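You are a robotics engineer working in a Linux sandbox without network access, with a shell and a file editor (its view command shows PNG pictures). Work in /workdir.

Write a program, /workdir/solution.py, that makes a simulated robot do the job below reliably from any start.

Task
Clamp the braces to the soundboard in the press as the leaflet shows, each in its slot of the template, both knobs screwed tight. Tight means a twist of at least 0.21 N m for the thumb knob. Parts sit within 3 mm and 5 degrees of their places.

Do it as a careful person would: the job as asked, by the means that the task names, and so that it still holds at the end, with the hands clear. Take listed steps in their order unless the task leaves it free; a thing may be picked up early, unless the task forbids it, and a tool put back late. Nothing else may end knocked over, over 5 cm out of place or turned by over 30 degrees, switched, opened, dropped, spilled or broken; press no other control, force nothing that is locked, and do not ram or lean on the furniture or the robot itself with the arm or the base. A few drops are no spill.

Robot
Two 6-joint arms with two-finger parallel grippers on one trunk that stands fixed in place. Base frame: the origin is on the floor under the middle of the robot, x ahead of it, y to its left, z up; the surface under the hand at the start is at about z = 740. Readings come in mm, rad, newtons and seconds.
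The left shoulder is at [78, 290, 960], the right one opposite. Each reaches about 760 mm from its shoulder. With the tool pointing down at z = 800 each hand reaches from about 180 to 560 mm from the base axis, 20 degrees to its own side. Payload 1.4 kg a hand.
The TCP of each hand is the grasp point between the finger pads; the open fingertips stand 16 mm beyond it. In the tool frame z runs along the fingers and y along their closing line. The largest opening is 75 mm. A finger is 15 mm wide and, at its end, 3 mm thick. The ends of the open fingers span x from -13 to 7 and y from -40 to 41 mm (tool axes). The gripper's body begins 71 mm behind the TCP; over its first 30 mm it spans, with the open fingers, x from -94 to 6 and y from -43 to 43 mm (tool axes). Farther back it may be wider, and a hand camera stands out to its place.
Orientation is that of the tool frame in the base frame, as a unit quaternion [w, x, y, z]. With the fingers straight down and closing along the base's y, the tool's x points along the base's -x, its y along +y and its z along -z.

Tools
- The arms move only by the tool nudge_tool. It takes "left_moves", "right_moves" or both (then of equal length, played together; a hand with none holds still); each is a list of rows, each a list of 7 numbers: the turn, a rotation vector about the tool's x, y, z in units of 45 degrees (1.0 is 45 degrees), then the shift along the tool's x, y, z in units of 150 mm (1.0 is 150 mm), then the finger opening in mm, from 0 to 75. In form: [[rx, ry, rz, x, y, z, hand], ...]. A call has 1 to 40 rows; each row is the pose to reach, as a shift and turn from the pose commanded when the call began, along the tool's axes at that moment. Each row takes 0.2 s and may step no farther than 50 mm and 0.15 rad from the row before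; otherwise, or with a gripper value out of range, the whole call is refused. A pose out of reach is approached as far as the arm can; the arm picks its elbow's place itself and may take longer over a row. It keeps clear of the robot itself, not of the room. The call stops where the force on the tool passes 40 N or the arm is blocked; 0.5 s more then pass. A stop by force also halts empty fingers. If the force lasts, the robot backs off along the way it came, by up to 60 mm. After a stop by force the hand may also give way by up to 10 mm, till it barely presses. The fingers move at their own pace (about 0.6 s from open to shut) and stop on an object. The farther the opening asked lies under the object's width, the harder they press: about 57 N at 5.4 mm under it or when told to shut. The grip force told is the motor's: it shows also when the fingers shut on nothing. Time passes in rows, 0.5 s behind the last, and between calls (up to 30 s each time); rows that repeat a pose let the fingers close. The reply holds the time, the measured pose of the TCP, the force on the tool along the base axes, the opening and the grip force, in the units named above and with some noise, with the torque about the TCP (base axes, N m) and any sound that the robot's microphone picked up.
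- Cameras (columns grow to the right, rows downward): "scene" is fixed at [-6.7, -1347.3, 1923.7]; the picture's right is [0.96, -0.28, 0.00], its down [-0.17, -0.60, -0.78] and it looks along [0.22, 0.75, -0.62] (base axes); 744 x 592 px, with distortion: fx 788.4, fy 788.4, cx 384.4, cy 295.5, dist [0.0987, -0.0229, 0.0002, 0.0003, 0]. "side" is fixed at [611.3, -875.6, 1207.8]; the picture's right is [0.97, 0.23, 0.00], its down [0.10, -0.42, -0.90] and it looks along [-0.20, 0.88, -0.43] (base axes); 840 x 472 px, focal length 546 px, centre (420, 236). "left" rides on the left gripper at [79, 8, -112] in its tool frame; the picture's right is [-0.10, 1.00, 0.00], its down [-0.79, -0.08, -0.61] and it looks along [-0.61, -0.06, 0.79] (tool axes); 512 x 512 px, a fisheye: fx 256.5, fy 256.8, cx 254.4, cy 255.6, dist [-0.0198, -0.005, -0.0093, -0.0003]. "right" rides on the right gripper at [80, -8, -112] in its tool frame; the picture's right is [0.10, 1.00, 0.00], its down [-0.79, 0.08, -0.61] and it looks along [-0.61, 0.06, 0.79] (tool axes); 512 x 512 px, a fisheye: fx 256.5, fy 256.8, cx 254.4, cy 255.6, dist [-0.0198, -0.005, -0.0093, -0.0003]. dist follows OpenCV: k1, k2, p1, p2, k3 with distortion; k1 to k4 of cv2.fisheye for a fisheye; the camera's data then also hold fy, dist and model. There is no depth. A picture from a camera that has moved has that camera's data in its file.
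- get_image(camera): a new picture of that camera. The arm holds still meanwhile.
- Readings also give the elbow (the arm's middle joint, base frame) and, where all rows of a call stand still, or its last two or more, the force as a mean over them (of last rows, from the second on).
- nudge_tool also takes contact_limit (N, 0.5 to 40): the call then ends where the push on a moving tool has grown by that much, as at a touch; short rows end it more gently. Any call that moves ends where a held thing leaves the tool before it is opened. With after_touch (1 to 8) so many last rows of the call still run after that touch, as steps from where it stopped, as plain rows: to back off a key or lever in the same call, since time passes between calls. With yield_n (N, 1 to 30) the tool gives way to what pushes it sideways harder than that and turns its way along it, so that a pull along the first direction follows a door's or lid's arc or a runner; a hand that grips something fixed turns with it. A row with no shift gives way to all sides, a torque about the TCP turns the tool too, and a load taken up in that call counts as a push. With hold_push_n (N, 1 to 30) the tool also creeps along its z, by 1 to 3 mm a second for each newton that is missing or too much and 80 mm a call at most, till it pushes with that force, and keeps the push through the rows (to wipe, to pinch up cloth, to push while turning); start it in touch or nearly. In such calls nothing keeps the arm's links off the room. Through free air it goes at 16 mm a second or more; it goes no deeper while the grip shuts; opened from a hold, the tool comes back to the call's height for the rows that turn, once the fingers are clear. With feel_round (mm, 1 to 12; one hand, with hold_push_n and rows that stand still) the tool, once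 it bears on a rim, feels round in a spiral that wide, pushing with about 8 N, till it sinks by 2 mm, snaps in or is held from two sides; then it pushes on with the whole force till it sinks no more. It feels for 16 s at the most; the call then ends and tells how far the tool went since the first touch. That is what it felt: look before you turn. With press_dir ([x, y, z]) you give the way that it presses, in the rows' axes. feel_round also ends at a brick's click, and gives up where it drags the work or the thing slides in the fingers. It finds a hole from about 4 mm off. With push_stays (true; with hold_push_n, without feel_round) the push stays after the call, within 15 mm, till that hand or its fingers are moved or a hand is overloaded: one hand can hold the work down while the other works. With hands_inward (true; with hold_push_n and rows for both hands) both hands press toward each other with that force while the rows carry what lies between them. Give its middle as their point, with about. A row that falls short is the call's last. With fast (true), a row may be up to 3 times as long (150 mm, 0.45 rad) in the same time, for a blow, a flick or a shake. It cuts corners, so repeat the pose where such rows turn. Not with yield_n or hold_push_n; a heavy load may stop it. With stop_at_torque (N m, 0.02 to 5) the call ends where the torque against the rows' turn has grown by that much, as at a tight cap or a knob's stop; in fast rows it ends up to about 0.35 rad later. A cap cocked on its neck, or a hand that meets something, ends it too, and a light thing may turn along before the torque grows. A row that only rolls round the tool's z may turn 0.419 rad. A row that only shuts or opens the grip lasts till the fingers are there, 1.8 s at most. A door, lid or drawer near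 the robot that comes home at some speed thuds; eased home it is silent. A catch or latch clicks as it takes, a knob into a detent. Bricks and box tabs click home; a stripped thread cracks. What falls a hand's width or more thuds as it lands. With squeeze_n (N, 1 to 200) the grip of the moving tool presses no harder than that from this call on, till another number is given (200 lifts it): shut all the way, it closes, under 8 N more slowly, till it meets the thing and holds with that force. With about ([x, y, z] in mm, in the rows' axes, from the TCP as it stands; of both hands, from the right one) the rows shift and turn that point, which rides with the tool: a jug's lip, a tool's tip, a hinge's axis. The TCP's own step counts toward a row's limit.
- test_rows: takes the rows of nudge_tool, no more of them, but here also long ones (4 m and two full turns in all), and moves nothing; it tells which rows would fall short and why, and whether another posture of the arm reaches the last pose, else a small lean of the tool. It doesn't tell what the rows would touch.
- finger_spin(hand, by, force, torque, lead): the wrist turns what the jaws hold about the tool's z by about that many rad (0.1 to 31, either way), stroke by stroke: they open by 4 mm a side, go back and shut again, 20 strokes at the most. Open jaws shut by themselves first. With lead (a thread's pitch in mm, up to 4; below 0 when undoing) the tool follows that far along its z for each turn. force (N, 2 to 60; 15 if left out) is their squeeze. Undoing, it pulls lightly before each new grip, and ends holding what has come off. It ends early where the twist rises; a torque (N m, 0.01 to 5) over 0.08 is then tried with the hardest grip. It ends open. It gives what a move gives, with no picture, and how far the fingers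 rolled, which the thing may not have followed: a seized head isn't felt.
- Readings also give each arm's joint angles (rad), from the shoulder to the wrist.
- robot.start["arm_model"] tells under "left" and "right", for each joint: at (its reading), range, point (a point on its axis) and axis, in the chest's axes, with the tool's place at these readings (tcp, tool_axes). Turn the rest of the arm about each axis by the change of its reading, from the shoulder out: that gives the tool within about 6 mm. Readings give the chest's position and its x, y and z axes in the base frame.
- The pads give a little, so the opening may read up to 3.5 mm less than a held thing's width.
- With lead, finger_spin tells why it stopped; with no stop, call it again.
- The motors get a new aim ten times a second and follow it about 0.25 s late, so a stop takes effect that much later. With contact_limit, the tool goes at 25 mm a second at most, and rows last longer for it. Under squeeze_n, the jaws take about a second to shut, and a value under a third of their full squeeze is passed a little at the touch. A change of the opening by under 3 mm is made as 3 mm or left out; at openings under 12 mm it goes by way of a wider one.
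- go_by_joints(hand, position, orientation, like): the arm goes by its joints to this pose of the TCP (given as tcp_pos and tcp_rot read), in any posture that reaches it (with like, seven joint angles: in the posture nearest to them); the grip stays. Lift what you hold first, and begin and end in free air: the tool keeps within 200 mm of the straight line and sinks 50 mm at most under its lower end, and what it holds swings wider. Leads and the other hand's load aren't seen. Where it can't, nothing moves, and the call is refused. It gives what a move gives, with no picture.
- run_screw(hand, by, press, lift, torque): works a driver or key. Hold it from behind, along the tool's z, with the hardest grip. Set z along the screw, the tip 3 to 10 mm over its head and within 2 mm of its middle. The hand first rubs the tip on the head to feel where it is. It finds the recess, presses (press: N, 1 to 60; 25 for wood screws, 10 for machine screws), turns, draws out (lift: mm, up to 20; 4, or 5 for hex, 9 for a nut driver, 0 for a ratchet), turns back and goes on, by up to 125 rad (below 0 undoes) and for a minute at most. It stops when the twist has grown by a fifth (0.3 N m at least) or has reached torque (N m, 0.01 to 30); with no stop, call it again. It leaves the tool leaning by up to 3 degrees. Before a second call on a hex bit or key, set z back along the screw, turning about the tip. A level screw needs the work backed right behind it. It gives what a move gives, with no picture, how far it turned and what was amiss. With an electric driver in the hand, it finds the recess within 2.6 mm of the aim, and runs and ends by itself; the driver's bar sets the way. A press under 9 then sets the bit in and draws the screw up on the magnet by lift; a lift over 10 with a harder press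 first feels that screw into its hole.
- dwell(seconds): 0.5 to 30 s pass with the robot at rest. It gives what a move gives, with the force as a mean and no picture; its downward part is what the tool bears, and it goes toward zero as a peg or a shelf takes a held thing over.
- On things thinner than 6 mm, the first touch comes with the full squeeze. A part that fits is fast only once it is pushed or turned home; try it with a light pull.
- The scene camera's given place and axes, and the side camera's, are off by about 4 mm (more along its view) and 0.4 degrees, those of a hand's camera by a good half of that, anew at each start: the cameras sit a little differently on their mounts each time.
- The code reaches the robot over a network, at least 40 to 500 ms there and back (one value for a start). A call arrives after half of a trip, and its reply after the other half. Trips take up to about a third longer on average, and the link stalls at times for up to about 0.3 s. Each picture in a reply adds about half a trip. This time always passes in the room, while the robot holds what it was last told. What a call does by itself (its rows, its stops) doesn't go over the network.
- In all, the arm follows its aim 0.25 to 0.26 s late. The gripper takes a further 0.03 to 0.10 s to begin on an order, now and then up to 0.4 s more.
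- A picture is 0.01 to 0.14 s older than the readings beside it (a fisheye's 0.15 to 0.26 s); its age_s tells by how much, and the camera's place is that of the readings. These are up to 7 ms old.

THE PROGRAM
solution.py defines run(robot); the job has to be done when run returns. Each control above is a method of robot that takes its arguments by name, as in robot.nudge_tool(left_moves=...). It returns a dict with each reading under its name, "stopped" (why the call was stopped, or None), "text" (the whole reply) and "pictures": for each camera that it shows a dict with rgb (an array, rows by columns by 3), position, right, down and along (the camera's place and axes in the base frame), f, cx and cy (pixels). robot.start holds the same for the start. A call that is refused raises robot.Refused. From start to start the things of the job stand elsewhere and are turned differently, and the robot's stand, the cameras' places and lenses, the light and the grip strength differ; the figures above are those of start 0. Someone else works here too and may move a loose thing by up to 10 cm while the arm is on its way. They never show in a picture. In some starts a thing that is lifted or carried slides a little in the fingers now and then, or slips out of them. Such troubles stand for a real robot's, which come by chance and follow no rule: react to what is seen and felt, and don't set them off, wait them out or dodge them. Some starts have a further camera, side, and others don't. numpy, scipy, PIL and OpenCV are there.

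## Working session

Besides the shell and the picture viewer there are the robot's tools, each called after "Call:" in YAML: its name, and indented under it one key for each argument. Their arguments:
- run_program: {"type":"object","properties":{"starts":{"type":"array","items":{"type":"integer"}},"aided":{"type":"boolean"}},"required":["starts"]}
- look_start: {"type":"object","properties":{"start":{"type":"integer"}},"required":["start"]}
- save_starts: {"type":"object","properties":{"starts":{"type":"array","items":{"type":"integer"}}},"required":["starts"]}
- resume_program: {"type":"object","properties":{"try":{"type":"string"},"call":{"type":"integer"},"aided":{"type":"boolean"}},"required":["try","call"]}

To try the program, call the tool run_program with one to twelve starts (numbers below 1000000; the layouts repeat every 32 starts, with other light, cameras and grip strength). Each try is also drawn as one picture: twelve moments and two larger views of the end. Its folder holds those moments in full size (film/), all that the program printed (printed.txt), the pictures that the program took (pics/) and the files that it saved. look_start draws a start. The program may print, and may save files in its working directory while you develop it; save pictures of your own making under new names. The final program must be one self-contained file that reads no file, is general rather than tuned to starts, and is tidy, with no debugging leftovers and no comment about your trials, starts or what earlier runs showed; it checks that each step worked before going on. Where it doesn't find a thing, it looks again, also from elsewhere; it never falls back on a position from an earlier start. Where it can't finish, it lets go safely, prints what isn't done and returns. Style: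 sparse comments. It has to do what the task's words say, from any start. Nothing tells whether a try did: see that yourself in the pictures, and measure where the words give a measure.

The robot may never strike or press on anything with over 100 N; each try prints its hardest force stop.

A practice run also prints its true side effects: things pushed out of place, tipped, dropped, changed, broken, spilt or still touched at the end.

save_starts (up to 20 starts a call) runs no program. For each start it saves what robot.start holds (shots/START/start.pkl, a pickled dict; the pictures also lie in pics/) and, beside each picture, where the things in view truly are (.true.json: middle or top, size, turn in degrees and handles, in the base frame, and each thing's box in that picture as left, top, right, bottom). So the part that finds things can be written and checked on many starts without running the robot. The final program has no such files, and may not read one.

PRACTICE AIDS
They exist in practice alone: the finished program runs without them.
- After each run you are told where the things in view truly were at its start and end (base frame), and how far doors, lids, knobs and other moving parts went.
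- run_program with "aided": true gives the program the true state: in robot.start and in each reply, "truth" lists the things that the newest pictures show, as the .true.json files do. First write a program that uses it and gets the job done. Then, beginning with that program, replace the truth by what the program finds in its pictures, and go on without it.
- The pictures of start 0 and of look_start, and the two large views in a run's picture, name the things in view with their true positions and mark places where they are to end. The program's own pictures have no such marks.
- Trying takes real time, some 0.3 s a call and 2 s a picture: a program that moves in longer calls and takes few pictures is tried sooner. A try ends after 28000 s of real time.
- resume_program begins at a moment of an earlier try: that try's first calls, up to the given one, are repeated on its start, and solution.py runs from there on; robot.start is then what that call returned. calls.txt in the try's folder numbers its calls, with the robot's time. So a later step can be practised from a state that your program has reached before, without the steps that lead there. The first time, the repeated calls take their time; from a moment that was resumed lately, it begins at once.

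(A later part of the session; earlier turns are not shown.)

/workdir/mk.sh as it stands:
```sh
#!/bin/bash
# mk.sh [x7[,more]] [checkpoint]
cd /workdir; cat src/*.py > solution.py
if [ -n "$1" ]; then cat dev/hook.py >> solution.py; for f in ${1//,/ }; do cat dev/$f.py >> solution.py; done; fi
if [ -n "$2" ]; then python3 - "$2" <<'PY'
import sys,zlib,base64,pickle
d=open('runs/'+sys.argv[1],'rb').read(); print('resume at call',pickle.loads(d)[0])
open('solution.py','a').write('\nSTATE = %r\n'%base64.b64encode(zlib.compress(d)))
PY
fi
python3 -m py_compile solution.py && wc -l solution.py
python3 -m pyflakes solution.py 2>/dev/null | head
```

```bash
cd /workdir; cat src/i_job.py
```

```text
# The job

HALF_TURN = flat(yaw=np.pi)
MEETING = shift(400, 0, TABLE + 120)  # where one hand passes a brace to the other
PLACES = [(x, y) for y in (-490, -250, -10, 230, 480) for x in (310, 490, 670)]
CUES = {BOARD: wooden, TEMPLATE: orange, CAUL: wooden}


class Job(Hands):

    def __init__(self, robot):
        super().__init__(robot)
        self.plates, self.before, self.work = {}, {}, None

    def survey(self):
        x, y = self.press.X[:2, 3]
        for hand, shape in (('right', TEMPLATE), ('left', BOARD)):
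            if shape not in self.plates:
                places = [(x + ahead, y + SIDE[hand] * aside) for aside in (280, 420) for ahead in (-70, -200, 50)]
                pic, fit = self.find(self.arm(hand), shape, TABLE + 24, CUES[shape], places)
                self.learn(pic, fit, TABLE + 24)
                self.plates[shape] = Thing(shape, levelled(fit.X, TABLE + 24))
                self.rests[shape] = Thing(REST, levelled(fit.X, TABLE))
                self.things += [self.plates[shape], self.rests[shape]]
        pic, fit = self.find(self.nearer((x, y)), CAUL, TABLE, wooden, [(x - 185, y), (x - 185, y + 80), (x - 185, y - 80)])
        self.plates[CAUL] = Thing(CAUL, levelled(fit.X, TABLE))
        self.things.append(self.plates[CAUL])

    def look_over(self):
        """Scans the whole table, and keeps the pictures to tell later where a dropped brace has got to."""
        self.before = {place: self.glance(place) for place in PLACES}
        for pic in self.before.values():
            self.scan(pic)
        self.find_holder()

    def look_for(self, name):
        for turn, place in itertools.product((0, 45, -45), PLACES[::-1 if name == KNOB.name else 1]):
            if not self.loose(name):
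                self.scan(self.glance(place, turn=turn))
        if not self.loose(name):
            raise Trouble(f'no {name} is to be seen')

    def inspect(self, thing):
        """Takes a close look at a small part; gives it as it is now seen."""
        self.work = thing
        self.forget(thing)
        for turn in (0, 40):
            near = [t for t in self.scan(self.glance(thing.X[:3, 3], 200, turn)) if t.shape.name == thing.shape.name]
            if near:
                return min(near, key=lambda t: apart(t.X, thing.X))
        raise Trouble(f'the {thing.shape.name} is not where it was')

    def choose(self, name, targets):
        """The loose part of this name that is handiest for the targets."""
        def cost(thing):
            move = best_move(self.models, UPRIGHT.get(name, KNOB).grasps, thing.X, targets, self.boxes([thing]), 20, 1.0)
            return (move.cost if move else 20) + 5 * (thing.trust < .58) + 30 * (thing.shape in LYING.values())

        astray = [t for t in self.loose(name) if self.on_press(t.X)]
        if astray:
            return astray[0]
        self.look_for(name)
        return self.inspect(min(self.loose(name), key=cost))

    def fetch(self, thing, targets, rise, models=None):
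        """Takes a thing by a grasp that suits one of the targets, putting it down on the way where that helps."""
        self.work, models = thing, models or self.models
        for stops in range(4):
            boxes = self.boxes([thing])
            move = direct = best_move(models, thing.shape.grasps, thing.X, targets, boxes, rise, 1.0)
            if not direct or direct.cost > 3 + 2 * stops:
                spots = [X for X in self.spots(thing) if np.abs(apply(X, HOLES) - apply(thing.X, HOLES)).max() > 15]
                detour = spots and best_detour(models, thing.shape, thing.X, spots, targets, boxes, rise)
                if detour and (not direct or detour.cost + 1 + 2 * stops < direct.cost):
                    move = detour
            if not move:
                break
            arm = self.arm(move.hand)
            if not self.on_press(thing.X):
                thing.origin = thing.X
            self.take(arm, thing, move.grasp)
            if move is direct:
                return arm, move.to
            self.put(arm, move.to)
        raise Trouble(f'the {thing.shape.name} cannot be reached')

    def lay_plate(self, shape, z):
        thing = self.work = self.plates[shape]
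        places = [shift(z=z)] + [shift(z=z) @ HALF_TURN] * (shape is CAUL)
        place = min(places, key=lambda T: abs(yaw_of(inv(self.press.X @ T) @ thing.X)))
        holes = apply(inv(self.press.X @ place) @ thing.X, HOLES) - HOLES
        arm = self.arms[self.busy]
        if np.abs(holes[:, :2]).max() > 8 or holes[:, 2].max() + z > STUD_TOP - 3:
            arm, X = self.fetch(thing, [self.press.X @ T for T in places], STUD_TOP + 8 - z)
            place = inv(self.press.X) @ X
            self.slide_down(arm, place, self.onto_studs(arm, place))
        for _ in range(3):
            if self.proud(arm, thing, self.press, place, (0, SHANK_TOP - z)) < 4.3:
                return self.settled(thing, self.press.X @ place)
            move = best_move(self.models, shape.grasps, thing.X, [self.press.X @ place], self.boxes([thing]), 10, 1.0)
            if not move:
                break
            arm = self.arm(move.hand)
            self.take(arm, thing, move.grasp, 0)
            self.slide_down(arm, place, self.over(arm, self.press))
        raise Trouble(f'the {shape.name} hangs on the studs')

    def lay_caul(self):
        """Lays the caul; where that would stretch the arms too far, the press is drawn a little nearer first."""
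        def handy(press):
            strains = efforts(self.models, CAUL.grasps, [press @ shift(z=CAUL_LEVEL)], 35)
            return (strains + [g.cost for g in CAUL.grasps]).min() < 3.3

        while not handy(self.press.X) and apart(self.press.X, self.press.origin) < 30 and not self.on_press(self.plates[CAUL].X):
            hand = self.nearer(self.press.X[:3, 3]).hand
            self.draw_press(next((d for d in range(20, 60, 5) if handy(drawn(self.press.X, hand, d - 8))), 60))
        self.lay_plate(CAUL, CAUL_LEVEL)

    def settled(self, thing, X):
        thing.X, self.work = X, None
        self.stack.append(thing)

    def foot_of(self, thing):
        """Looks at a lying brace from the side, bringing it nearer if need be; tells to which side its foot is."""
        views = [Grasp((0, 0), 77, way * 90 * DEG, tilt, 0, 0, (45 - tilt) / 5) for way in (1, -1) for tilt in (45, 40, 35)]
        for _ in range(3):
            move = best_move(self.models, views, thing.X, [thing.X], self.boxes(), 0)
            if move:
                arm = self.arm(move.hand)
                arm.opening = 75.0
                self.travel(arm, arm.model.solve(thing.X @ move.grasp.G))
                return foot_side(*self.sight(arm, thing), thing.shape)
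            spots = [X for X in self.spots(thing) if takeable(self.models, views[::3], X, PLINTH)[1].min(initial=9) < 1]
            self.put(*self.fetch(thing, spots, 20))
        raise Trouble(f'the foot of the {thing.shape.name} is not to be seen')

    def stand_up(self, thing):
        """Stands a lying brace on its foot: one hand offers it by an end, and the other takes it at right angles."""
        self.work = thing
        foot, giver = self.foot_of(thing), self.nearer(thing.X[:3, 3])
        taker, side = next(arm for arm in self.arms.values() if arm is not giver), SIDE[giver.hand]
        turn, (length, width, height) = flat(yaw=np.pi * (foot != side)), SIZES[thing.shape.name]
        X = self.fetch(thing, [MEETING @ pose(rx(-side * 45 * DEG)) @ turn], 20, [giver.model])[1]
        self.travel(giver, giver.model.solve(X @ inv(thing.X)))
        self.feel(giver, giver.look(), spread(.2, .4))
        upright = Thing(UPRIGHT[thing.shape.name], giver.tool() @ thing.X @ turn @ pose(rx(side * 90 * DEG), (0, side * height / 2, width / 2)))
        grasp = Grasp((length / 2 - 54, 0), 6, 0, 10, width, 24)
        try:
            self.travel(taker, taker.model.solve(upright.X @ shift(z=80) @ grasp.G))
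            if not self.seize(taker, upright, grasp):
                raise Trouble(f'the fingers missed the {thing.shape.name}')
        finally:
            done, self.busy = (giver, taker.hand) if taker.held else (taker, giver.hand)
            done.held = None
            done.grip(45)
            done.follow(done.line(done.tool() @ shift(z=-60)), .3)
            self.park(done)
        self.work, upright.origin = upright, thing.origin
        self.feel(taker, taker.look(), spread(1, 1.5))
        self.put(taker, self.spot_for(taker))
        return self.inspect(upright)

    def rake(self, thing):
        """Sweeps a far brace nearer with the caul; gives it as it is then seen."""
        arm, caul = self.nearer(thing.X[:3, 3]), self.plates[CAUL]
        fixed, heading = np.vstack([self.boxes([caul, *self.loose()]), self.leaflet()]), bearing(arm.hand, thing.X[:3, 3])
        grasp, poses, end = best_stroke(arm.model, caul, thing, self.boxes([caul, thing]), fixed, self.press.X[1, 3])
        drawn_in = arm.model.solve(flat(*SHOULDER[arm.hand], heading) @ pose(pointing(0, grasp.tilt * DEG), (350, 0, -100)))
        self.work = caul
        self.take(arm, caul, grasp)
        self.travel(arm, drawn_in)
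        self.travel(arm, arm.model.solve(shift(z=25) @ poses[0] @ inv(caul.X)))
        for leg in (poses[:1], poses[1:]):
            arm.follow([arm.model.solve(shift(z=-2) @ X @ inv(caul.X)) for X in leg], .25, False)
        thing.X = end
        arm.rise(40)
        self.travel(arm, drawn_in)
        self.put(arm, caul.origin)
        return self.inspect(thing)

    def set_brace(self, name, slot):
        template = self.plates[TEMPLATE]
        targets = [template.X @ slot, template.X @ slot @ HALF_TURN]
        thing = self.choose(name, targets)
        for _ in range(3):
            if not takeable(self.models, thing.shape.grasps + thing.shape.rough, thing.X, self.boxes([thing]))[0]:
                thing = self.rake(thing)
        while thing.shape is not UPRIGHT[name]:
            thing = self.stand_up(thing)
        arm, X = self.fetch(thing, targets, 20)
        place = inv(template.X) @ X
        self.insert(arm, template, place, TEMPLATE.top)
        self.let_go(arm, X, 8)
        if self.proud(arm, thing, template, place) > 2.2:
            raise Trouble(f'the {name} is not down in its slot')
        self.settled(thing, X)

    def start_knob(self, x):
        targets = [self.press.X @ flat(x, 0, THREAD_TOP, yaw) for yaw in np.arange(0, 360, 15) * DEG]
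        self.scan(self.glance(self.plates[CAUL].origin[:3, 3]))  # the caul may have hidden one
        thing = self.choose(KNOB.name, targets)
        arm, X = self.fetch(thing, targets, 20)
        place = inv(self.press.X) @ X
        self.insert(arm, self.press, place, STUD_TOP - THREAD_TOP)
        self.let_go(arm, X, 10)
        if self.proud(arm, thing, self.press, place) > 6:
            raise Trouble('the knob is not on its stud')
        thing.turns, thing.idle, thing.tight = 0, [.08], False
        self.settled(thing, X)

    def tighten(self, x):
        """Screws the knob on this stud down, stroke by stroke, till the twist tells that it is tight."""
        place = shift(x, 0, CAUL_TOP)
        knob = min(self.stack, key=lambda t: apart(t.X, self.press.X @ place))
        seat = (self.press.X @ place)[:3, 3]
        hand, grasp, start, end = best_sweep(self.models, seat, self.boxes([knob, self.press]))
        arm = self.arm(hand)
        arm.opening = grasp.opening
        self.travel(arm, arm.model.solve(shift(z=30) @ flat(*seat, start) @ grasp.G))
        seat = (self.base_in(arm.look(), self.press) @ place)[:3, 3]
        ready = flat(*seat, start) @ grasp.G
        arm.settle(shift(z=26) @ ready, 2, (.4, .4, .5, 1, 1, .3), 2)
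        arm.follow(arm.line(ready), .3)
        squeeze = 22
        while True:
            arm.settle(ready, 1.5, tries=2)
            arm.grip(0, squeeze_n=squeeze)
            if not 25 < arm.width < 35:
                raise Trouble('the fingers missed the knob')
            knob.turns += (start - end) / (2 * np.pi)
            step = 4 * DEG if knob.tight else 15 * DEG if knob.turns > 5.1 else start - end
            most = self.turn_knob(arm, seat, grasp, start, end, step, knob.idle)
            knob.tight = most > .17
            if most >= TIGHT:
                break
            if knob.turns > 14:
                raise Trouble('the knob does not get tight')
            squeeze = min(squeeze + 6 * knob.tight, 50)
        arm.rise(30)
        if self.proud(arm, knob, self.press, place) > 3.5:
            raise Trouble('the knob is tight before it is down')

    def strays(self, lost):
        """Poses of the things that have newly come to lie on the table and may be the lost brace, the likeliest first."""
        name, found = lost.shape.name, []
        size, known = SIZES[name][0], [t for t in self.things if t.shape in SMALL and t not in self.loose(name)]
        fixtures = np.vstack([t.boxes() for t in known] + [rest.boxes()[:2] for rest in self.rests.values()])
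        for place, before in self.before.items():
            pic = self.uncovered(self.glance(place), known, 3)
            for patch in arrivals(pic, before):
                X, length, width = self.resting(pic, patch)
                far, ends = np.linalg.norm(pic.T[:3, 3] - X[:3, 3]), apply(X, np.outer([1, -1], [.4 * length, 0, 0]))
                core = 2 * cv2.distanceTransform(patch, cv2.DIST_L2, 3).max() * far / pic.f[0]
                colour = stuff(pic)[name][patch > 0].mean()
                fringe = any(all(clearance(end[None], box[None], 0) < 10 for end in ends) for box in fixtures)
                alike = .45 * size < length < size + 25 and width < 36 and core > 12 and colour > .25
                if alike and far < 450 and X[0, 3] > 205 and not fringe:
                    found.append((abs(length - size - 4) + far / 10 + apart(X, lost.X) / 12 - 25 * colour, X))
        return [X for _, X in sorted(found, key=lambda f: f[0])]

    def clear_stray(self, lost):
        """Takes a brace that lies anyhow, on or against something, to the free mat."""
        name = lost.shape.name
        for X in self.strays(lost)[:2]:
            thing, doubles = Thing(LYING.get(name, UPRIGHT[name]), X), [t for t in self.loose(name) if apart(t.X, X) < 20]
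            spots = sorted(self.spots(thing), key=lambda spot: apart(spot, X))[:1200]
            move = best_move(self.models, stray_grasps(SIZES[name][0]), X, spots, self.boxes(doubles))
            if move:
                arm = self.arm(move.hand)
                arm.opening = move.grasp.opening
                self.travel(arm, arm.model.solve(shift(z=45) @ X @ move.grasp.A))
                if self.seize(arm, thing, move.grasp):
                    self.forget(*doubles)
                    arm.rise(55, .3)
                    return self.put(arm, shift(z=move.grasp.proud) @ move.to)

    def find_plate(self, thing):
        """Looks for a plate around the place where it was last, and on the studs."""
        point, shape, loose = thing.X[:3, 3], thing.shape, spread(np.array([8, 8, 5]), np.array([10, 10, 15]))
        known = [thing.X] + [self.press.X @ shift(z=z) for z in (8, SHANK_TOP, STUD_TOP)]
        known += [levelled(thing.X, z) @ shift(0, y) for z in (TABLE + 5, TABLE + 30, TABLE + 55) for y in (-25, 0, 25)]
        for step in ((0, 0), (-70, 0), (0, 90), (0, -90), (70, 0)):
            pic = self.view(self.nearer(point), np.r_[point[:2] + step, TABLE + 24], 340, 10)
            starts = known + [X for z in (0, 25, 50) for X in guesses(pic, shape, TABLE + z, pale if shape is BOARD else CUES[shape], 3)]
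            fit = max((fit_at(pic, shape.edges, X, loose) for X in starts), key=lambda f: f.good * f.share)
            if fit.share > .55 and fit.good > len(shape.edges.P) / 8:
                thing.X = fit.X
                return self.things.append(thing)
        raise Trouble(f'the {shape.name} is not to be seen')

    def find_again(self, thing, trial):
        if thing.shape is KNOB and thing in self.things and self.on_press(thing.X):
            return
        self.forget(thing)
        if thing.shape not in SMALL:
            return self.find_plate(thing)
        name, count = thing.shape.name, len(self.loose(thing.shape.name))
        self.scan(self.glance(thing.X[:3, 3]))
        if name in SIZES and (trial > 1 or len(self.loose(name)) <= count):
            self.clear_stray(thing)

    def spot_for(self, arm):
        """A handy place on the mat for the small part that this arm holds."""
        thing, spots = arm.held, self.spots(arm.held)
        costs = efforts([arm.model], [thing.grasp], [*spots, thing.origin])[0, :-1, 0] + [apart(X, arm.tool()) / 300 for X in spots]
        free = (spots[k] for k in np.argsort(costs) if np.isfinite(costs[k]) and hand_clear(spots[k] @ thing.grasp.G, thing.grasp.opening, self.boxes()))
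        return next(free, thing.origin)

    def free_hand(self):
        """Lifts the hand clear and puts down what it still holds."""
        arm = self.arms[self.busy]
        if arm.held and not arm.holds():
            arm.held.X, arm.held = arm.tool() @ arm.held.X, None
        if not arm.held:
            arm.grip(max(arm.opening, arm.width + 8))
        if arm.tool()[2, 3] < TABLE + 130:
            arm.rise(55)
        arm.anchor()
        if arm.held:
            self.put(arm, self.spot_for(arm) if arm.held.shape in SMALL else arm.held.origin)

    def recover(self, trial):
        self.free_hand()
        if self.stack:
            with contextlib.suppress(Trouble):
                self.track_press(self.arms[self.busy])
        if self.work:
            self.find_again(self.work, trial)

    def steps(self):
        yield 'finding the press', self.find_press, ()
        yield 'finding the plates', self.survey, ()
        yield 'the soundboard', self.lay_plate, (BOARD, 0)
        yield 'the template', self.lay_plate, (TEMPLATE, BOARD.top)
        yield 'finding the small parts', self.look_over, ()
        for name, slots in SLOTS.items():
            for k, slot in enumerate(slots, 1):
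                yield f'{name} {k}', self.set_brace, (name, slot)
        yield 'the caul', self.lay_caul, ()
        for words, x in (('left', STUD), ('right', -STUD)):
            yield f'putting on the {words} knob', self.start_knob, (x,)
        for words, x in (('tightening the left', STUD), ('tightening the right', -STUD), ('rechecking the left', STUD)):
            yield f'{words} knob', self.tighten, (x,)

    def attempt(self, step, args=()):
        for trial in range(10):
            try:
                if trial:
                    self.recover(trial)
                step(*args)
                return True
            except Exception as trouble:  # whatever went wrong, the hand has to be freed
                print('Trouble:', trouble)
        return False

    def withdraw(self):
        self.free_hand()
        self.park(self.arms[self.busy])


def run(robot):
    job = Job(robot)
    steps = list(job.steps())
    while steps and job.attempt(*steps[0][1:]):
        steps.pop(0)
    job.attempt(job.withdraw)
    print('Not done: ' + ', '.join(words for words, _, _ in steps) if steps else 'The braces are clamped and both knobs are tight.')
```

```bash
cd /workdir; cp -r src old/src_ctx18a; ls runs | tail -15; ls runs/059_start360 | head -40; cat dev/hook.py; cat dev/x7.py; cat dev/x14.py; ./mk.sh x7 059_start360/ck_13.pkl
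```

```text
058_start350
058_start351
058_start364
059_start353
059_start356
059_start357
059_start360
059_start363
059_start365
059_start368
059_start369
059_start370
059_start372
059_start376
059_start378
calls.txt
ck_1.pkl
ck_10.pkl
ck_11.pkl
ck_12.pkl
ck_13.pkl
ck_2.pkl
ck_3.pkl
ck_4.pkl
ck_5.pkl
ck_6.pkl
ck_7.pkl
ck_8.pkl
ck_9.pkl
film
film.png
log.txt
pics
printed.txt
rec.pkl
solution.py


import pickle, time, os, copy, traceback
np.set_printoptions(precision=2, suppress=True, linewidth=170)
REC = {'pics': [], 'calls': [], 'notes': []}
_look, _note = Arm.look, Arm.note
NOW = {'t': 0.0, 'call': 0, 'reply': None}


def say(*a):
    with open('log.txt', 'a') as f:
        print(f"[{NOW['t']:.0f}s c{NOW['call']} p{len(REC['pics']) - 1}]", *a, file=f)


def look_(self):
    pic = _look(self)
    REC['pics'].append(dict(hand=self.hand, q=pic.q, T=pic.T, cov=pic.cov, width=self.width, mount=self.model.mount, eye=self.model.eye(),
                            gains=self.gains, f=pic.f, c=pic.c, k=pic.k, t=NOW['t'], call=NOW['call'], fits=[], truth=NOW.get('truth')))
    pic.rec = REC['pics'][-1]
    return pic


def note_(self, reply):
    _note(self, reply)
    NOW['t'], NOW['reply'] = reply['t'], reply
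    REC['calls'].append((self.hand, reply['t'], self.q.copy(), getattr(self, 'aim', self.q).copy(), self.width, reply[self.hand + '_force'], reply[self.hand + '_ft_torque'], NOW['call'], self.model.tool(self.q)))
    for line in reply.get('text', '').split('\n'):
        if 'sound' in line or 'heard' in line:
            say(line)


Arm.look, Arm.note = look_, note_
_fit = Fit.__init__


def fit_(self, pic, E, guess, cov, reach=None):
    _fit(self, pic, E, guess, cov, reach)
    if hasattr(pic, 'rec'):
        pic.rec['fits'].append(dict(E=len(E.P), top=round(float(E.P[:, 2].max()), 1), guess=guess, cov=cov, C=self.C, good=self.good, share=self.share))


Fit.__init__ = fit_


class Counted:
    def __init__(self, robot):
        self.robot, self.start, self.Refused = robot, robot.start, robot.Refused

    def __getattr__(self, name):
        f = getattr(self.robot, name)

        def call(**kw):
            r = f(**kw)
            NOW['call'] += 1
            if 'truth' in r:
                NOW['truth'] = r['truth']
            return r
        return call


def dump():
    pickle.dump(REC, open('rec.pkl', 'wb'))


def freeze(o, memo):
    if isinstance(o, Shape):
        return ('@shape', o.name, o.top)
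    if isinstance(o, Counted):
        return ('@robot',)
    if isinstance(o, Picture):
        return ('@pic', cv2.imencode('.jpg', np.clip(o.img * .8, 0, 255).astype(np.uint8), [1, 95])[1], {k: v for k, v in o.__dict__.items() if k not in ('img', 'rec')})
    if isinstance(o, (list, tuple)):
        return type(o)(freeze(v, memo) for v in o)
    if isinstance(o, dict):
        return {freeze(k, memo): freeze(v, memo) for k, v in o.items()}
    if type(o).__name__ in globals() and hasattr(o, '__dict__'):
        if id(o) in memo:
            return ('@ref', id(o))
        memo.add(id(o))
        return ('@obj', id(o), type(o).__name__, freeze(o.__dict__, memo))
    return o


def thaw(o, memo, robot):
    if isinstance(o, tuple) and o and isinstance(o[0], str) and o[0][:1] == '@':
        if o[0] == '@shape':
            return next(s for s in [v for v in globals().values() if isinstance(v, Shape)] + [*UPRIGHT.values(), *LYING.values()] if (s.name, s.top) == o[1:])
        if o[0] == '@pic':
            pic = object.__new__(Picture)
            pic.__dict__.update(o[2], img=cv2.imdecode(o[1], 1).astype(np.float32) / .8)
            return pic
        if o[0] == '@robot':
            return robot
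        if o[0] == '@ref':
            return memo[o[1]]
        memo[o[1]] = new = object.__new__(globals()[o[2]])
        new.__dict__.update(thaw(o[3], memo, robot))
        if 'mat' in new.__dict__:
            new.mat = np.pad(new.mat, ((0, 0), (0, len(MAP_X) - new.mat.shape[1])), mode='edge')
        return new
    if isinstance(o, (list, tuple)):
        return type(o)(thaw(v, memo, robot) for v in o)
    if isinstance(o, dict):
        return {thaw(k, memo, robot): thaw(v, memo, robot) for k, v in o.items()}
    return o


def checkpoint(b, name):
    pickle.dump((NOW['call'], freeze(b, set())), open(f'ck_{name}.pkl', 'wb'))



def restored(robot, cls):
    robot = Counted(robot)
    if 'STATE' not in globals():
        return cls(robot), True
    import base64, zlib
    NOW['call'], state = pickle.loads(zlib.decompress(base64.b64decode(STATE)))
    b = thaw(state, {}, robot)
    b.__class__ = cls
    for arm in b.arms.values():
        arm.__dict__.setdefault('gains', 1.0)
    return b, False


_send = Arm.send
REC['sends'] = []


def send_(self, aims, pace=1.0, **options):
    before, aim = self.q.copy(), self.aim.copy()
    try:
        return _send(self, aims, pace, **options)
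    finally:
        r = NOW['reply']
        REC['sends'].append(dict(hand=self.hand, q0=before, aim0=aim, aims=np.clip(aims, Q_MIN, Q_MAX), q=self.q.copy(), pace=pace, call=NOW['call'], t=NOW['t'],
                                 held=self.held.shape.name if self.held else None, F=r[self.hand + '_force'], M=r[self.hand + '_ft_torque'], opt=options))


Arm.send = send_


def traced(cls, name, after):
    f = getattr(cls, name)

    def g(self, *a, **k):
        c = NOW['call']
        r = f(self, *a, **k)
        after(self, r, NOW['call'] - c, *a, **k)
        return r
    setattr(cls, name, g)


def _heights(self, r, n, arm, level, keys):
    say('   keys', r.ravel(), 'shares', [round(f['share'], 2) for f in REC['pics'][-1]['fits']])


traced(Hands, 'offsets', _heights)
traced(Arm, 'mend', lambda self, r, n, measure, within, tries: within < .6 and say('   mend', n, measure()[0]))
traced(Hands, 'take', lambda self, r, n, arm, thing, grasp, *a: say('took', f'@{arm.tool()[0, 3]:.0f},{arm.tool()[1, 3]:.0f} lean {np.linalg.norm(rvec(grasp.A[:3, :3] @ grasp.G[:3, :3].T)) / DEG:.0f}', thing.shape.name, arm.hand, 'tilt', grasp.tilt, apply(grasp.G, [2, 0, 14]), 'span', round(grasp.span, 1), 'width', round(arm.width, 1), 'calls', n))

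traced(Bench, 'scan', lambda self, r, n, pic: say('scan', pic.T[:2, 3].round(), [f"{t.shape.name[:4]}{t.shape.top}@{t.X[0, 3]:.0f},{t.X[1, 3]:.0f} {t.trust:.2f}" for t in r]))

_rub = Hands.rub


def rub_(self, arm, seat, offsets, enough):
    out, r = [str((inv(seat) @ arm.tool() @ arm.held.X)[:3, 3].round(1)) + ':'] * bool(len(offsets)), False
    for o in offsets:
        r = _rub(self, arm, seat, [o], enough)
        out.append(str((inv(seat) @ arm.tool() @ arm.held.X)[:3, 3].round(1)))
        if r:
            break
    out and say('   rub', r, *out)
    return r


Hands.rub = rub_


def truth_of(name):
    return [(np.round(t['centre']).astype(int).tolist(), round(t['yaw']), round(t['tilt'])) for t in NOW.get('truth') or [] if name in t['name'] and 'rest' not in t['name']]


traced(Hands, 'proud', lambda self, r, n, arm, thing, *a: say('proud', thing.shape.name, round(r, 1), [round(f['share'], 2) for f in REC['pics'][-1]['fits']], [t for t in truth_of(thing.shape.name) if t[0][2] > 758]))
traced(Hands, 'turn_knob', lambda self, r, n, arm, seat, grasp, start, end, step, idle: say('   stroke', arm.hand, grasp.tilt, round(start / DEG), round(end / DEG), f'most {r:.2f} idle {np.median(idle):.2f} calls {n}'))
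traced(Job, "find_again", lambda self, r, n, thing, trial: say('again', thing.shape.name, untwist(thing.X), truth_of(thing.shape.name)))


def print(*a, **k):
    import builtins
    if k or a[0] != 'Trouble:':
        builtins.print(*a, **k)
    if not k:
        say('##', *a)
        if a[0] == 'Trouble:' and not isinstance(a[1], Trouble):
            say('## Error', traceback.format_exc()[-700:])


def run(robot):
    b, fresh = restored(robot, Job)
    for key, value in dict(scanned=set(), work=None, idle={}, done=0).items():
        b.__dict__.setdefault(key, value)
    for t in b.things:
        t.__dict__.setdefault('origin', t.X)
    b.done = globals().get('FIRST', b.done)
    steps = list(b.steps())[:globals().get('LAST', 99)]
    steps = [(n, (lambda *a: None) if k in globals().get('SKIP', ()) else f, a) for k, (n, f, a) in enumerate(steps)]
    t0 = time.time()
    try:
        while b.done < len(steps) and b.attempt(*steps[b.done][1:]):
            b.done += 1
            say('done', steps[b.done - 1][0], f'real {time.time() - t0:.0f}')
            checkpoint(b, str(b.done))
        b.attempt(b.withdraw)
        print('left:', [s[0] for s in steps[b.done:]][:1], f'real {time.time() - t0:.0f}')
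    except Exception:
        say(traceback.format_exc()[-900:])
        print('crash')
    finally:
        dump()


_sound = Hands.sound


def sound_(self, arm, base, beside):
    before = arm.held.X[:3, 3].copy()
    _sound(self, arm, base, beside)
    say('   sound', arm.held.X[:3, 3] - before)


Hands.sound = sound_
traced(Job, 'stand_up', lambda self, r, n, thing: say('stood', r.shape.top, truth_of(thing.shape.name)))
traced(Hands, 'put', lambda self, r, n, arm, X: say('put', untwist(X)))
_foot = foot_side


def foot_side(pic, fit, shape):
    r = _foot(pic, fit, shape)
    say('   foot', r, 'eye', inv(fit.C)[:3, 3], [round(f['share'], 2) for f in pic.rec['fits']], round(yaw_of(fit.X) / DEG), [t for t in truth_of(shape.name) if t[2] > 45])
    return r
traced(Hands, 'track_press', lambda self, r, n, arm: say('press', self.press.X[:2, 3], round(yaw_of(self.press.X) / DEG, 1), [round(f['share'], 2) for f in REC['pics'][-1]['fits']], truth_of('orange')))
traced(Hands, 'draw_press', lambda self, r, n, d: say('drew', d, n))

traced(Bench, 'resting', lambda self, r, n, pic, patch: r[1] > 18 and r[2] > 5 and say('   patch', r[0][:3, 3].round(), round(yaw_of(r[0]) / DEG), round(r[1]), round(r[2]), 'far', round(np.linalg.norm(pic.T[:3, 3] - r[0][:3, 3]))))
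traced(Hands, 'seize', lambda self, r, n, arm, thing, grasp: grasp.play > 3 and say('   SEIZE', r, round(arm.width, 1), 'tip', apply(arm.tool(), (2, 0, 14)).round(), 'low', grasp.low, 'tilt', grasp.tilt, 'open', grasp.opening, truth_of(thing.shape.name)))


DROPS = {}
_travel14, _getattr14 = Bench.travel, Counted.__getattr__


def travel14(self, arm, q, pace=1.0):
    rng = NOW.setdefault('rng', np.random.default_rng(int(abs(arm.q[0]) * 1e7)))
    key = arm.held and (arm.held.shape.name, self.done)
    if key and NOW.setdefault('drops', {}).get(key, 0) < DROPS.get(key[0], 0) and apart(arm.model.tool(q), arm.tool()) > 60:
        NOW['drops'][key] = NOW['drops'].get(key, 0) + 1
        NOW["drop"] = (rng.uniform(globals().get("UMIN", .05), 1), arm)
    return _travel14(self, arm, q, pace)


def getattr14(self, name):
    call = _getattr14(self, name)

    def dropping(**kw):
        u, arm = NOW.pop('drop')
        key = arm.hand + '_moves'
        rows = [list(r) for r in kw[key]]
        P = (np.array(rows)[:, 3:6] @ chain(arm.hand, arm.aim)[0][:3, :3].T)[:, :2]
        s = np.cumsum(np.linalg.norm(np.diff(P, axis=0, prepend=0), axis=1))
        k = int(np.searchsorted(s, u * s[-1]))
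        rows = (rows + [list(rows[-1]) for _ in range(3)])[:k + 2]
        for r in rows[max(0, k - 1):]:
            r[6] = min(75.0, arm.width + 30)
        call(**{key: rows})
        r = call(**{key: [[0.0] * 7] * 3})
        r['stopped'] = f'test drop of the {arm.held.shape.name} at {u:.2f}, {(arm.model.tool(arm.q) @ arm.held.X)[:3, 3].round()}'
        return r
    return dropping if name == 'nudge_tool' and 'drop' in NOW else call


Bench.travel, Counted.__getattr__ = travel14, getattr14


def attempt14(self, step, args=()):
    for trial in range(globals().get('TRIALS', 7)):
        try:
            if trial:
                self.recover(trial)
            step(*args)
            return True
        except Exception as trouble:
            print('Trouble:', trouble)
    print('Trouble:', 'GAVE UP', args[0] if args and isinstance(args[0], str) else '')
    self.free_hand()
    self.work = None
    return step.__name__ in ('set_brace', 'start_knob')


Job.attempt = attempt14
resume at call 487
2374 solution.py
```

```bash
cd /workdir; grep -n "done\|##" runs/059_start360/log.txt | tail -40; awk '/done putting on the left/{f=1} f' runs/059_start360/log.txt | head -40 | cut -c1-260
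```

```text
1:[64s c35 p11] done finding the press real 51
2:[87s c45 p14] done finding the plates real 66
13:[191s c99 p25] done the soundboard real 152
25:[255s c130 p36] done the template real 218
41:[315s c166 p51] done finding the small parts real 266
53:[388s c201 p60] done cross brace 1 real 329
65:[452s c235 p69] done cross brace 2 real 383
77:[505s c263 p78] done fan brace 1 real 437
92:[609s c317 p90] done fan brace 2 real 526
106:[699s c362 p101] done fan brace 3 real 605
120:[766s c401 p112] done tail block 1 real 668
129:[871s c452 p121] done the caul real 758
140:[932s c487 p130] done putting on the left knob real 807
151:[1074s c544 p142] ## Trouble: the knob is not at its place
155:[1094s c554 p145] ## Trouble: the knob is not where it was
159:[1109s c565 p148] ## Trouble: the knob is not where it was
163:[1123s c575 p151] ## Trouble: the knob is not where it was
167:[1137s c585 p154] ## Trouble: the knob is not where it was
171:[1151s c595 p157] ## Trouble: the knob is not where it was
175:[1165s c605 p160] ## Trouble: the knob is not where it was
179:[1180s c616 p163] ## Trouble: the knob is not where it was
183:[1195s c627 p166] ## Trouble: the knob is not where it was
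187:[1209s c637 p169] ## Trouble: the knob is not where it was
188:[1216s c640 p169] ## left: ['putting on the right knob'] real 1051
[932s c487 p130] done putting on the left knob real 807
[943s c491 p131] scan [313. -52.] []
[953s c494 p132] scan [551. 210.] ['knob17@716,188 0.65']
[970s c503 p134] took @705,186 lean 0 knob left tilt 50 [ 0.    0.   11.12] span 30 width 28.0 calls 9
[989s c511 p135]    mend 5 [-0.19  0.05 -0.23  0.    0.    0.18]
[993s c514 p136]    mend 1 [-0.18  0.24  0.01  0.    0.    0.04]
[997s c517 p137]    mend 1 [-0.24 -0.05 -0.26  0.    0.    0.05]
[999s c519 p138]    keys [-0.66  0.27 13.25 -0.66  0.47 13.5 ] shares [0.58, 0.29, 0.31, 0.06, 0.92]
[1021s c524 p138]    rub True [-0.6  0.1  7.9]: [ 2.4 -0.5  6.3] [-5.9  1.3  6.4] [ 5.9 -1.5  5.1] [ 4.1 -0.3  1.2]
[1057s c531 p138]    rub False [ 4.1 -0.3  1.2]: [ 4.2 -2.6  1.1] [5.  0.8 0.9] [ 3.7 -1.   1. ] [ 4.6 -1.1  0.9] [ 3.8 -2.2  0.8] [4.8 0.6 0.8] [ 4.3 -0.9  1. ]
[1057s c532 p139]    keys [ 4.89 -1.61  1.93  4.91 -1.65  0.87] shares [0.6, 0.3, 0.27, 0.07, 0.71, 0.71, 0.7, 0.72]
[1074s c544 p142] ## Trouble: the knob is not at its place
[1079s c548 p143] press [567.81  -8.82] 90.2 [0.88] []
[1079s c548 p143] again knob [   0.      0.      2.62  569.08 -139.64  799.5 ] []
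[1091s c552 p144] scan [312. -50.] []
[1094s c554 p145] ## Trouble: the knob is not where it was
[1102s c560 p146] press [570.74  -9.43] 89.9 [0.93] []
[1102s c560 p146] again knob [   0.      0.      2.62  569.08 -139.64  799.5 ] []
[1106s c563 p147] scan [314. -50.] []
[1109s c565 p148] ## Trouble: the knob is not where it was
[1116s c570 p149] press [570.15  -9.08] 89.9 [0.94] []
[1116s c570 p149] again knob [   0.      0.      2.62  569.08 -139.64  799.5 ] []
[1120s c573 p150] scan [315. -53.] []
[1123s c575 p151] ## Trouble: the knob is not where it was
[1130s c580 p152] press [570.93  -9.37] 89.9 [0.95] []
[1130s c580 p152] again knob [   0.      0.      2.62  569.08 -139.64  799.5 ] []
[1134s c583 p153] scan [316. -51.] []
[1137s c585 p154] ## Trouble: the knob is not where it was
[1144s c590 p155] press [570.87  -8.81] 90.0 [0.94] []
[1144s c590 p155] again knob [   0.      0.      2.62  569.08 -139.64  799.5 ] []
[1148s c593 p156] scan [315. -49.] []
[1151s c595 p157] ## Trouble: the knob is not where it was
[1157s c600 p158] press [570.23  -9.44] 90.0 [0.92] []
[1157s c600 p158] again knob [   0.      0.      2.62  569.08 -139.64  799.5 ] []
[1161s c603 p159] scan [314. -52.] []
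[1165s c605 p160] ## Trouble: the knob is not where it was
[1171s c610 p161] press [570.73  -9.59] 89.9 [0.94] []
[1171s c610 p161] again knob [   0.      0.      2.62  569.08 -139.64  799.5 ] []
[1177s c614 p162] scan [317. -50.] []
[1180s c616 p163] ## Trouble: the knob is not where it was
```

```bash
cd /workdir; echo "LAST = 14" >> solution.py; tail -c 100 solution.py
```

```text
LlL6n352OX9/3nTTKfa+FPsARgdLG3PKlgAmW+O9Fhb791GCKGZRX07MlRLAuM/SYj9lE5u9HcWH8tv/AIlBm6Q='
LAST = 14
```

Call:
resume_program:
  try: "059_start360"
  call: 487

```text
start 360: the program ran to its end; ended at 2644 s after 702 calls; force stops 0; side effects: none; picture: runs/060_start360/film.png
truly, at the start (base frame, mm): spruce soundboard middle [503.0, 285.0, 765.0], turned -179.0 degrees; orange template middle [503.0, -283.0, 767.0], turned 179.0 degrees; cross brace middle [335.0, -238.0, 748.0], turned 92.0 degrees; cross brace middle [438.0, -491.0, 748.0], turned -173.0 degrees; tail block middle [654.0, -333.0, 748.0], turned 14.0 degrees; fan brace middle [719.0, -224.0, 748.0], turned -127.0 degrees; fan brace middle [387.0, -458.0, 748.0], turned -177.0 degrees; fan brace middle [738.0, -417.0, 748.0], turned -175.0 degrees; clear caul middle [387.0, -3.0, 757.0], turned -91.0 degrees; thumb knob middle [725.0, 181.0, 748.0], turned -42.0 degrees; thumb knob middle [420.0, 440.0, 748.0], turned 54.0 degrees; brace holder middle [504.0, -402.0, 743.0], turned -90.0 degrees; template rest middle [488.0, -282.0, 752.0], turned -91.0 degrees; soundboard rest middle [488.0, 285.0, 752.0], turned -89.0 degrees; press base middle [585.0, -10.0, 774.0], turned -90.0 degrees
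truly, at the end (base frame, mm): spruce soundboard middle [585.0, -11.0, 765.0], turned -90.0 degrees; orange template middle [585.0, -10.0, 770.0], turned -90.0 degrees; cross brace middle [585.0, 78.0, 774.0], turned 180.0 degrees; cross brace middle [585.0, 1.0, 774.0], turned -180.0 degrees; tail block middle [584.0, -109.0, 774.0], turned 0.0 degrees; fan brace middle [551.0, -54.0, 774.0], turned -97.0 degrees; fan brace middle [618.0, -54.0, 774.0], turned -83.0 degrees; fan brace middle [585.0, -55.0, 774.0], turned -90.0 degrees; clear caul middle [585.0, -10.0, 799.0], turned -90.0 degrees; thumb knob middle [575.0, -129.0, 804.0], turned -74.0 degrees; thumb knob middle [585.0, 121.0, 808.0], turned 16.0 degrees; brace holder middle [504.0, -402.0, 743.0], turned -90.0 degrees; soundboard rest middle [488.0, 285.0, 752.0], turned -88.0 degrees; template rest middle [488.0, -282.0, 752.0], turned -91.0 degrees
left: ['putting on the right knob'] real 1397
```

```bash
cd /workdir; cat runs/060_start360/log.txt | cut -c1-260 | head -90
```

```text
[943s c491 p0] scan [313. -53.] []
[953s c494 p1] scan [552. 210.] ['knob17@715,188 0.72']
[956s c496 p2] ## Trouble: the knob is not where it was
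[966s c501 p3] press [569.12  -6.87] 90.4 [0.88] []
[970s c504 p4] scan [516. 227.] ['knob17@715,183 0.71']
[970s c504 p4] again knob [  0.    -0.     3.13 714.79 187.93 738.53] []
[983s c509 p5] scan [316. -50.] []
[993s c512 p6] scan [555. 206.] ['knob17@715,187 0.72']
[1012s c522 p8] took @704,187 lean 0 knob left tilt 50 [ 0.    0.   11.12] span 30 width 29.7 calls 10
[1026s c528 p9]    mend 3 [ 0.1  -0.53 -0.07  0.    0.    0.  ]
[1035s c533 p10]    mend 3 [ 0.11 -0.06 -0.34  0.    0.    0.  ]
[1037s c535 p11]    keys [-1.21 -0.56 14.3  -1.21 -0.38 14.44] shares [0.46, 0.33, 0.29, 0.0, 0.93]
[1059s c540 p11]    rub False [-0.3 -0.2  7.6]: [ 1.6 -0.   6.5] [-5.2  0.   7.4] [4.7 0.3 6.5] [-9.3 -0.6  7.1]
[1062s c541 p11]    keys [-1.47 -0.35 11.21 -1.47 -0.44 11.3 ] shares [0.46, 0.33, 0.29, 0.0, 0.93]
[1072s c546 p12]    mend 3 [-0.01  0.11  0.17  0.    0.    0.  ]
[1073s c548 p13]    keys [-1.36 -0.37 14.68 -1.36 -0.45 14.87] shares [0.46, 0.3, 0.28, 0.01, 0.91]
[1095s c553 p13]    rub False [ 0.2 -0.3  6.5]: [ 1.4 -0.1  6.6] [-7.2 -0.2  6.9] [ 5.8 -0.3  6.6] [-8.  -1.1  6.7]
[1098s c554 p13]    keys [-0.35 -0.22 13.7  -0.35 -0.26 13.8 ] shares [0.46, 0.3, 0.28, 0.01, 0.91]
[1103s c557 p14]    mend 1 [-0.02  0.07 -0.21  0.    0.    0.  ]
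[1104s c559 p15]    keys [-0.53 -1.05 13.84 -0.53 -0.73 13.94] shares [0.45, 0.28, 0.28, 0.05, 0.92]
[1126s c564 p15]    rub False [ 0.8 -0.9  9.7]: [ 3.  -0.8  6.3] [-5.2 -1.1  6.2] [ 4.7 -0.7  6.2] [-9.2 -0.9  6.3]
[1130s c565 p15]    keys [-1.85 -0.84 13.47 -1.85 -1.06 13.64] shares [0.45, 0.28, 0.28, 0.05, 0.92]
[1136s c569 p16]    mend 2 [-0.07 -0.01 -0.04  0.    0.    0.  ]
[1138s c571 p17]    keys [-1.35  0.59 13.99 -1.35  0.55 14.14] shares [0.44, 0.24, 0.27, 0.01, 0.9]
[1160s c576 p17]    rub False [-0.8  0.4  9.6]: [2.7 0.6 6.7] [-7.   0.5  9.2] [5.8 1.4 6.7] [-8.5  0.8  9.6]
[1163s c577 p17]    keys [-0.7   0.4  11.93 -0.7   0.36 12.04] shares [0.44, 0.24, 0.27, 0.01, 0.9]
[1168s c580 p18]    mend 1 [0.21 0.19 0.32 0.2  0.   0.  ]
[1172s c583 p19]    mend 1 [-0.27  0.02  0.37  0.08  0.    0.  ]
[1173s c585 p20]    keys [-0.99 -1.61 12.63 -0.99 -1.99 12.79] shares [0.43, 0.29, 0.27, 0.05, 0.87]
[1196s c590 p20]    rub False [-0.4 -2.2  8.4]: [ 2.2 -1.8  6.9] [-4.5 -2.2  6.8] [ 4.7 -1.5  6.3] [-9.9 -2.4  7.1]
[1199s c591 p20]    keys [-2.65 -0.45 19.5  -2.65 -0.47 20.03] shares [0.43, 0.29, 0.27, 0.05, 0.87]
[1211s c597 p21]    mend 4 [-0.41 -0.37  0.11  0.    0.    0.  ]
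[1230s c606 p22]    mend 7 [ 1.11  0.41  0.42 -0.51  0.    0.  ]
[1238s c610 p23]    mend 2 [-0.06  0.36  0.17 -0.22  0.    0.  ]
[1239s c612 p24]    keys [-1.43  1.51 15.74 -1.43  1.75 15.63] shares [0.46, 0.33, 0.28, 0.0, 0.87]
[1261s c617 p24]    rub False [0.2 1.6 6.4]: [2.3 1.7 6.1] [-7.7  0.5  6.5] [4.2 0.7 6.2] [-8.9  0.2  6.6]
[1264s c618 p24]    keys [ 0.16 -0.26 13.25  0.16 -0.25 13.33] shares [0.46, 0.33, 0.28, 0.0, 0.87]
[1264s c618 p24] ## Trouble: the knob does not go in
[1290s c629 p24] put [  0.    -0.     3.05 715.05 187.46 738.59]
[1293s c631 p25] press [569.13  -7.12] 90.4 [0.88] []
[1298s c634 p26] scan [518. 227.] ['knob17@717,184 0.71']
[1298s c634 p26] again knob [  0.    -0.     3.05 715.05 187.46 738.59] []
[1310s c639 p27] scan [313. -50.] []
[1320s c642 p28] scan [554. 209.] ['knob17@716,189 0.71']
[1338s c652 p30] took @707,188 lean 0 knob left tilt 50 [ 0.    0.   11.12] span 30 width 28.7 calls 10
[1355s c659 p31]    mend 4 [ 0.12 -0.07  0.42  0.25  0.    0.  ]
[1371s c667 p32]    mend 6 [-0.15  0.26 -0.32  0.    0.    0.03]
[1389s c675 p33]    mend 7 [0.22 0.3  0.68 0.21 0.   0.  ]
[1390s c677 p34]    keys [-0.69  0.77 11.36 -0.69  0.46 11.38] shares [0.32, 0.4, 0.37, 0.29, 0.9]
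[1408s c681 p34]    rub True [-0.3  0.2  8.6]: [ 3.6 -0.3  7.3] [-4.2 -0.3  7.7] [7.6 0.3 3.8]
[1441s c688 p34]    rub False [7.6 0.3 3.8]: [ 5.6 -1.8  1.7] [5.2 1.3 2. ] [ 5.1 -0.3  1.7] [5.6 0.2 2. ] [ 4.8 -1.6  1.8] [5.6 1.4 1.9] [ 5.3 -0.7  1.9]
[1441s c689 p35]    keys [ 5.52 -1.29  3.13  5.53 -1.5   2.06] shares [0.51, 0.41, 0.35, 0.3, 0.79]
[1445s c690 p35]    keys [-0.67 -0.54 14.54 -0.67 -0.41 14.54] shares [0.51, 0.41, 0.35, 0.3, 0.79]
[1445s c690 p35] ## Trouble: the knob does not go in
[1471s c701 p35] put [  0.    -0.     2.99 715.92 189.37 738.73]
[1474s c703 p36] press [568.76  -7.24] 90.3 [0.89] []
[1478s c706 p37] scan [519. 228.] ['knob17@717,187 0.73']
[1478s c706 p37] again knob [  0.    -0.     2.99 715.92 189.37 738.73] []
[1490s c710 p38] scan [312. -50.] []
[1500s c713 p39] scan [556. 210.] ['knob17@719,193 0.67']
[1520s c724 p41] took @708,192 lean 0 knob left tilt 50 [ 0.    0.   11.12] span 30 width 28.0 calls 11
[1542s c733 p42]    mend 7 [-0.47 -0.03 -0.31  0.4   0.    0.  ]
[1556s c740 p43]    mend 5 [ 0.13 -0.34  0.2   0.    0.    0.  ]
[1560s c743 p44]    mend 1 [-0.27  0.21  0.06  0.    0.    0.  ]
[1562s c745 p45]    keys [-0.99 -0.24 13.94 -0.99 -0.12 13.8 ] shares [0.72, 0.35, 0.26, 0.0, 0.9]
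[1580s c749 p45]    rub True [0.2 0.4 5.8]: [1.2 0.1 5.8] [-5.6 -0.2  6. ] [6.3 0.6 2.5]
[1584s c750 p45]    rub True [6.3 0.6 2.5]: [ 4.1 -1.3  0.5]
[1584s c751 p46]    keys [ 4.11 -1.42  1.43  4.12 -1.14  0.66] shares [0.76, 0.36, 0.2, 0.09, 0.75]
[1587s c752 p46]    keys [1.96 0.06 9.66 1.97 0.14 9.09] shares [0.76, 0.36, 0.2, 0.09, 0.75]
[1587s c752 p46] ## Trouble: the knob does not go in
[1611s c763 p46] put [  0.01  -0.     3.03 719.22 192.62 738.24]
[1617s c767 p47] press [573.42  -9.35] 90.3 [0.87] []
[1622s c770 p48] scan [519. 230.] ['knob17@721,189 0.70']
[1622s c770 p48] again knob [  0.01  -0.     3.03 719.22 192.62 738.24] []
[1633s c774 p49] scan [311. -53.] []
[1644s c778 p50] scan [562. 213.] ['knob17@722,195 0.64']
[1670s c791 p52] took @704,192 lean 0 knob left tilt 50 [ 0.    0.   11.12] span 30 width 29.0 calls 13
[1696s c801 p53]    mend 7 [1.07 0.19 0.77 0.25 0.   0.  ]
[1702s c805 p54]    mend 2 [0.36 0.01 0.16 0.   0.   0.  ]
[1724s c814 p55]    mend 7 [ 3.22  0.68  0.69 -0.92  0.    0.  ]
[1726s c816 p56]    keys [-4.17 -1.14 19.62 -4.17 -1.23 19.14] shares [0.62, 0.32, 0.35, 0.14, 0.87]
[1748s c821 p56]    rub False [-5.7 -1.7  9. ]: [ 2.  -0.8 10.5] [-5.5 -1.  10.4] [ 6.1 -1.1  8.5] [-9.3 -1.3  8.4]
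[1752s c822 p56]    keys [-1.19 -1.13 18.59 -1.19 -1.12 18.98] shares [0.62, 0.32, 0.35, 0.14, 0.87]
[1760s c826 p57]    mend 2 [ 0.14 -0.02  0.19 -0.43  0.    0.  ]
[1761s c828 p58]    keys [-1.33  0.16 16.01 -1.33  0.1  15.96] shares [0.63, 0.21, 0.29, 0.0, 0.71, 0.87, 0.87, 0.87]
[1784s c833 p58]    rub False [-0.6  1.   9.6]: [ 2.3 -0.2  7.9] [-6.5 -1.1  9.7] [ 5.  -0.7  8.5] [-10.   -0.9   7.7]
[1788s c834 p58]    keys [-1.74 -0.56 17.47 -1.74 -0.63 17.88] shares [0.63, 0.21, 0.29, 0.0, 0.71, 0.87, 0.87, 0.87]
[1807s c843 p59]    mend 7 [ 0.28 -0.05  0.14 -0.31  0.    0.  ]
[1814s c847 p60]    mend 2 [ 0.07  0.29  0.28 -0.22  0.    0.  ]
[1815s c849 p61]    keys [-0.94 -0.62 15.45 -0.94 -0.57 15.52] shares [0.58, 0.3, 0.27, 0.0, 0.71, 0.89, 0.89, 0.89]
```

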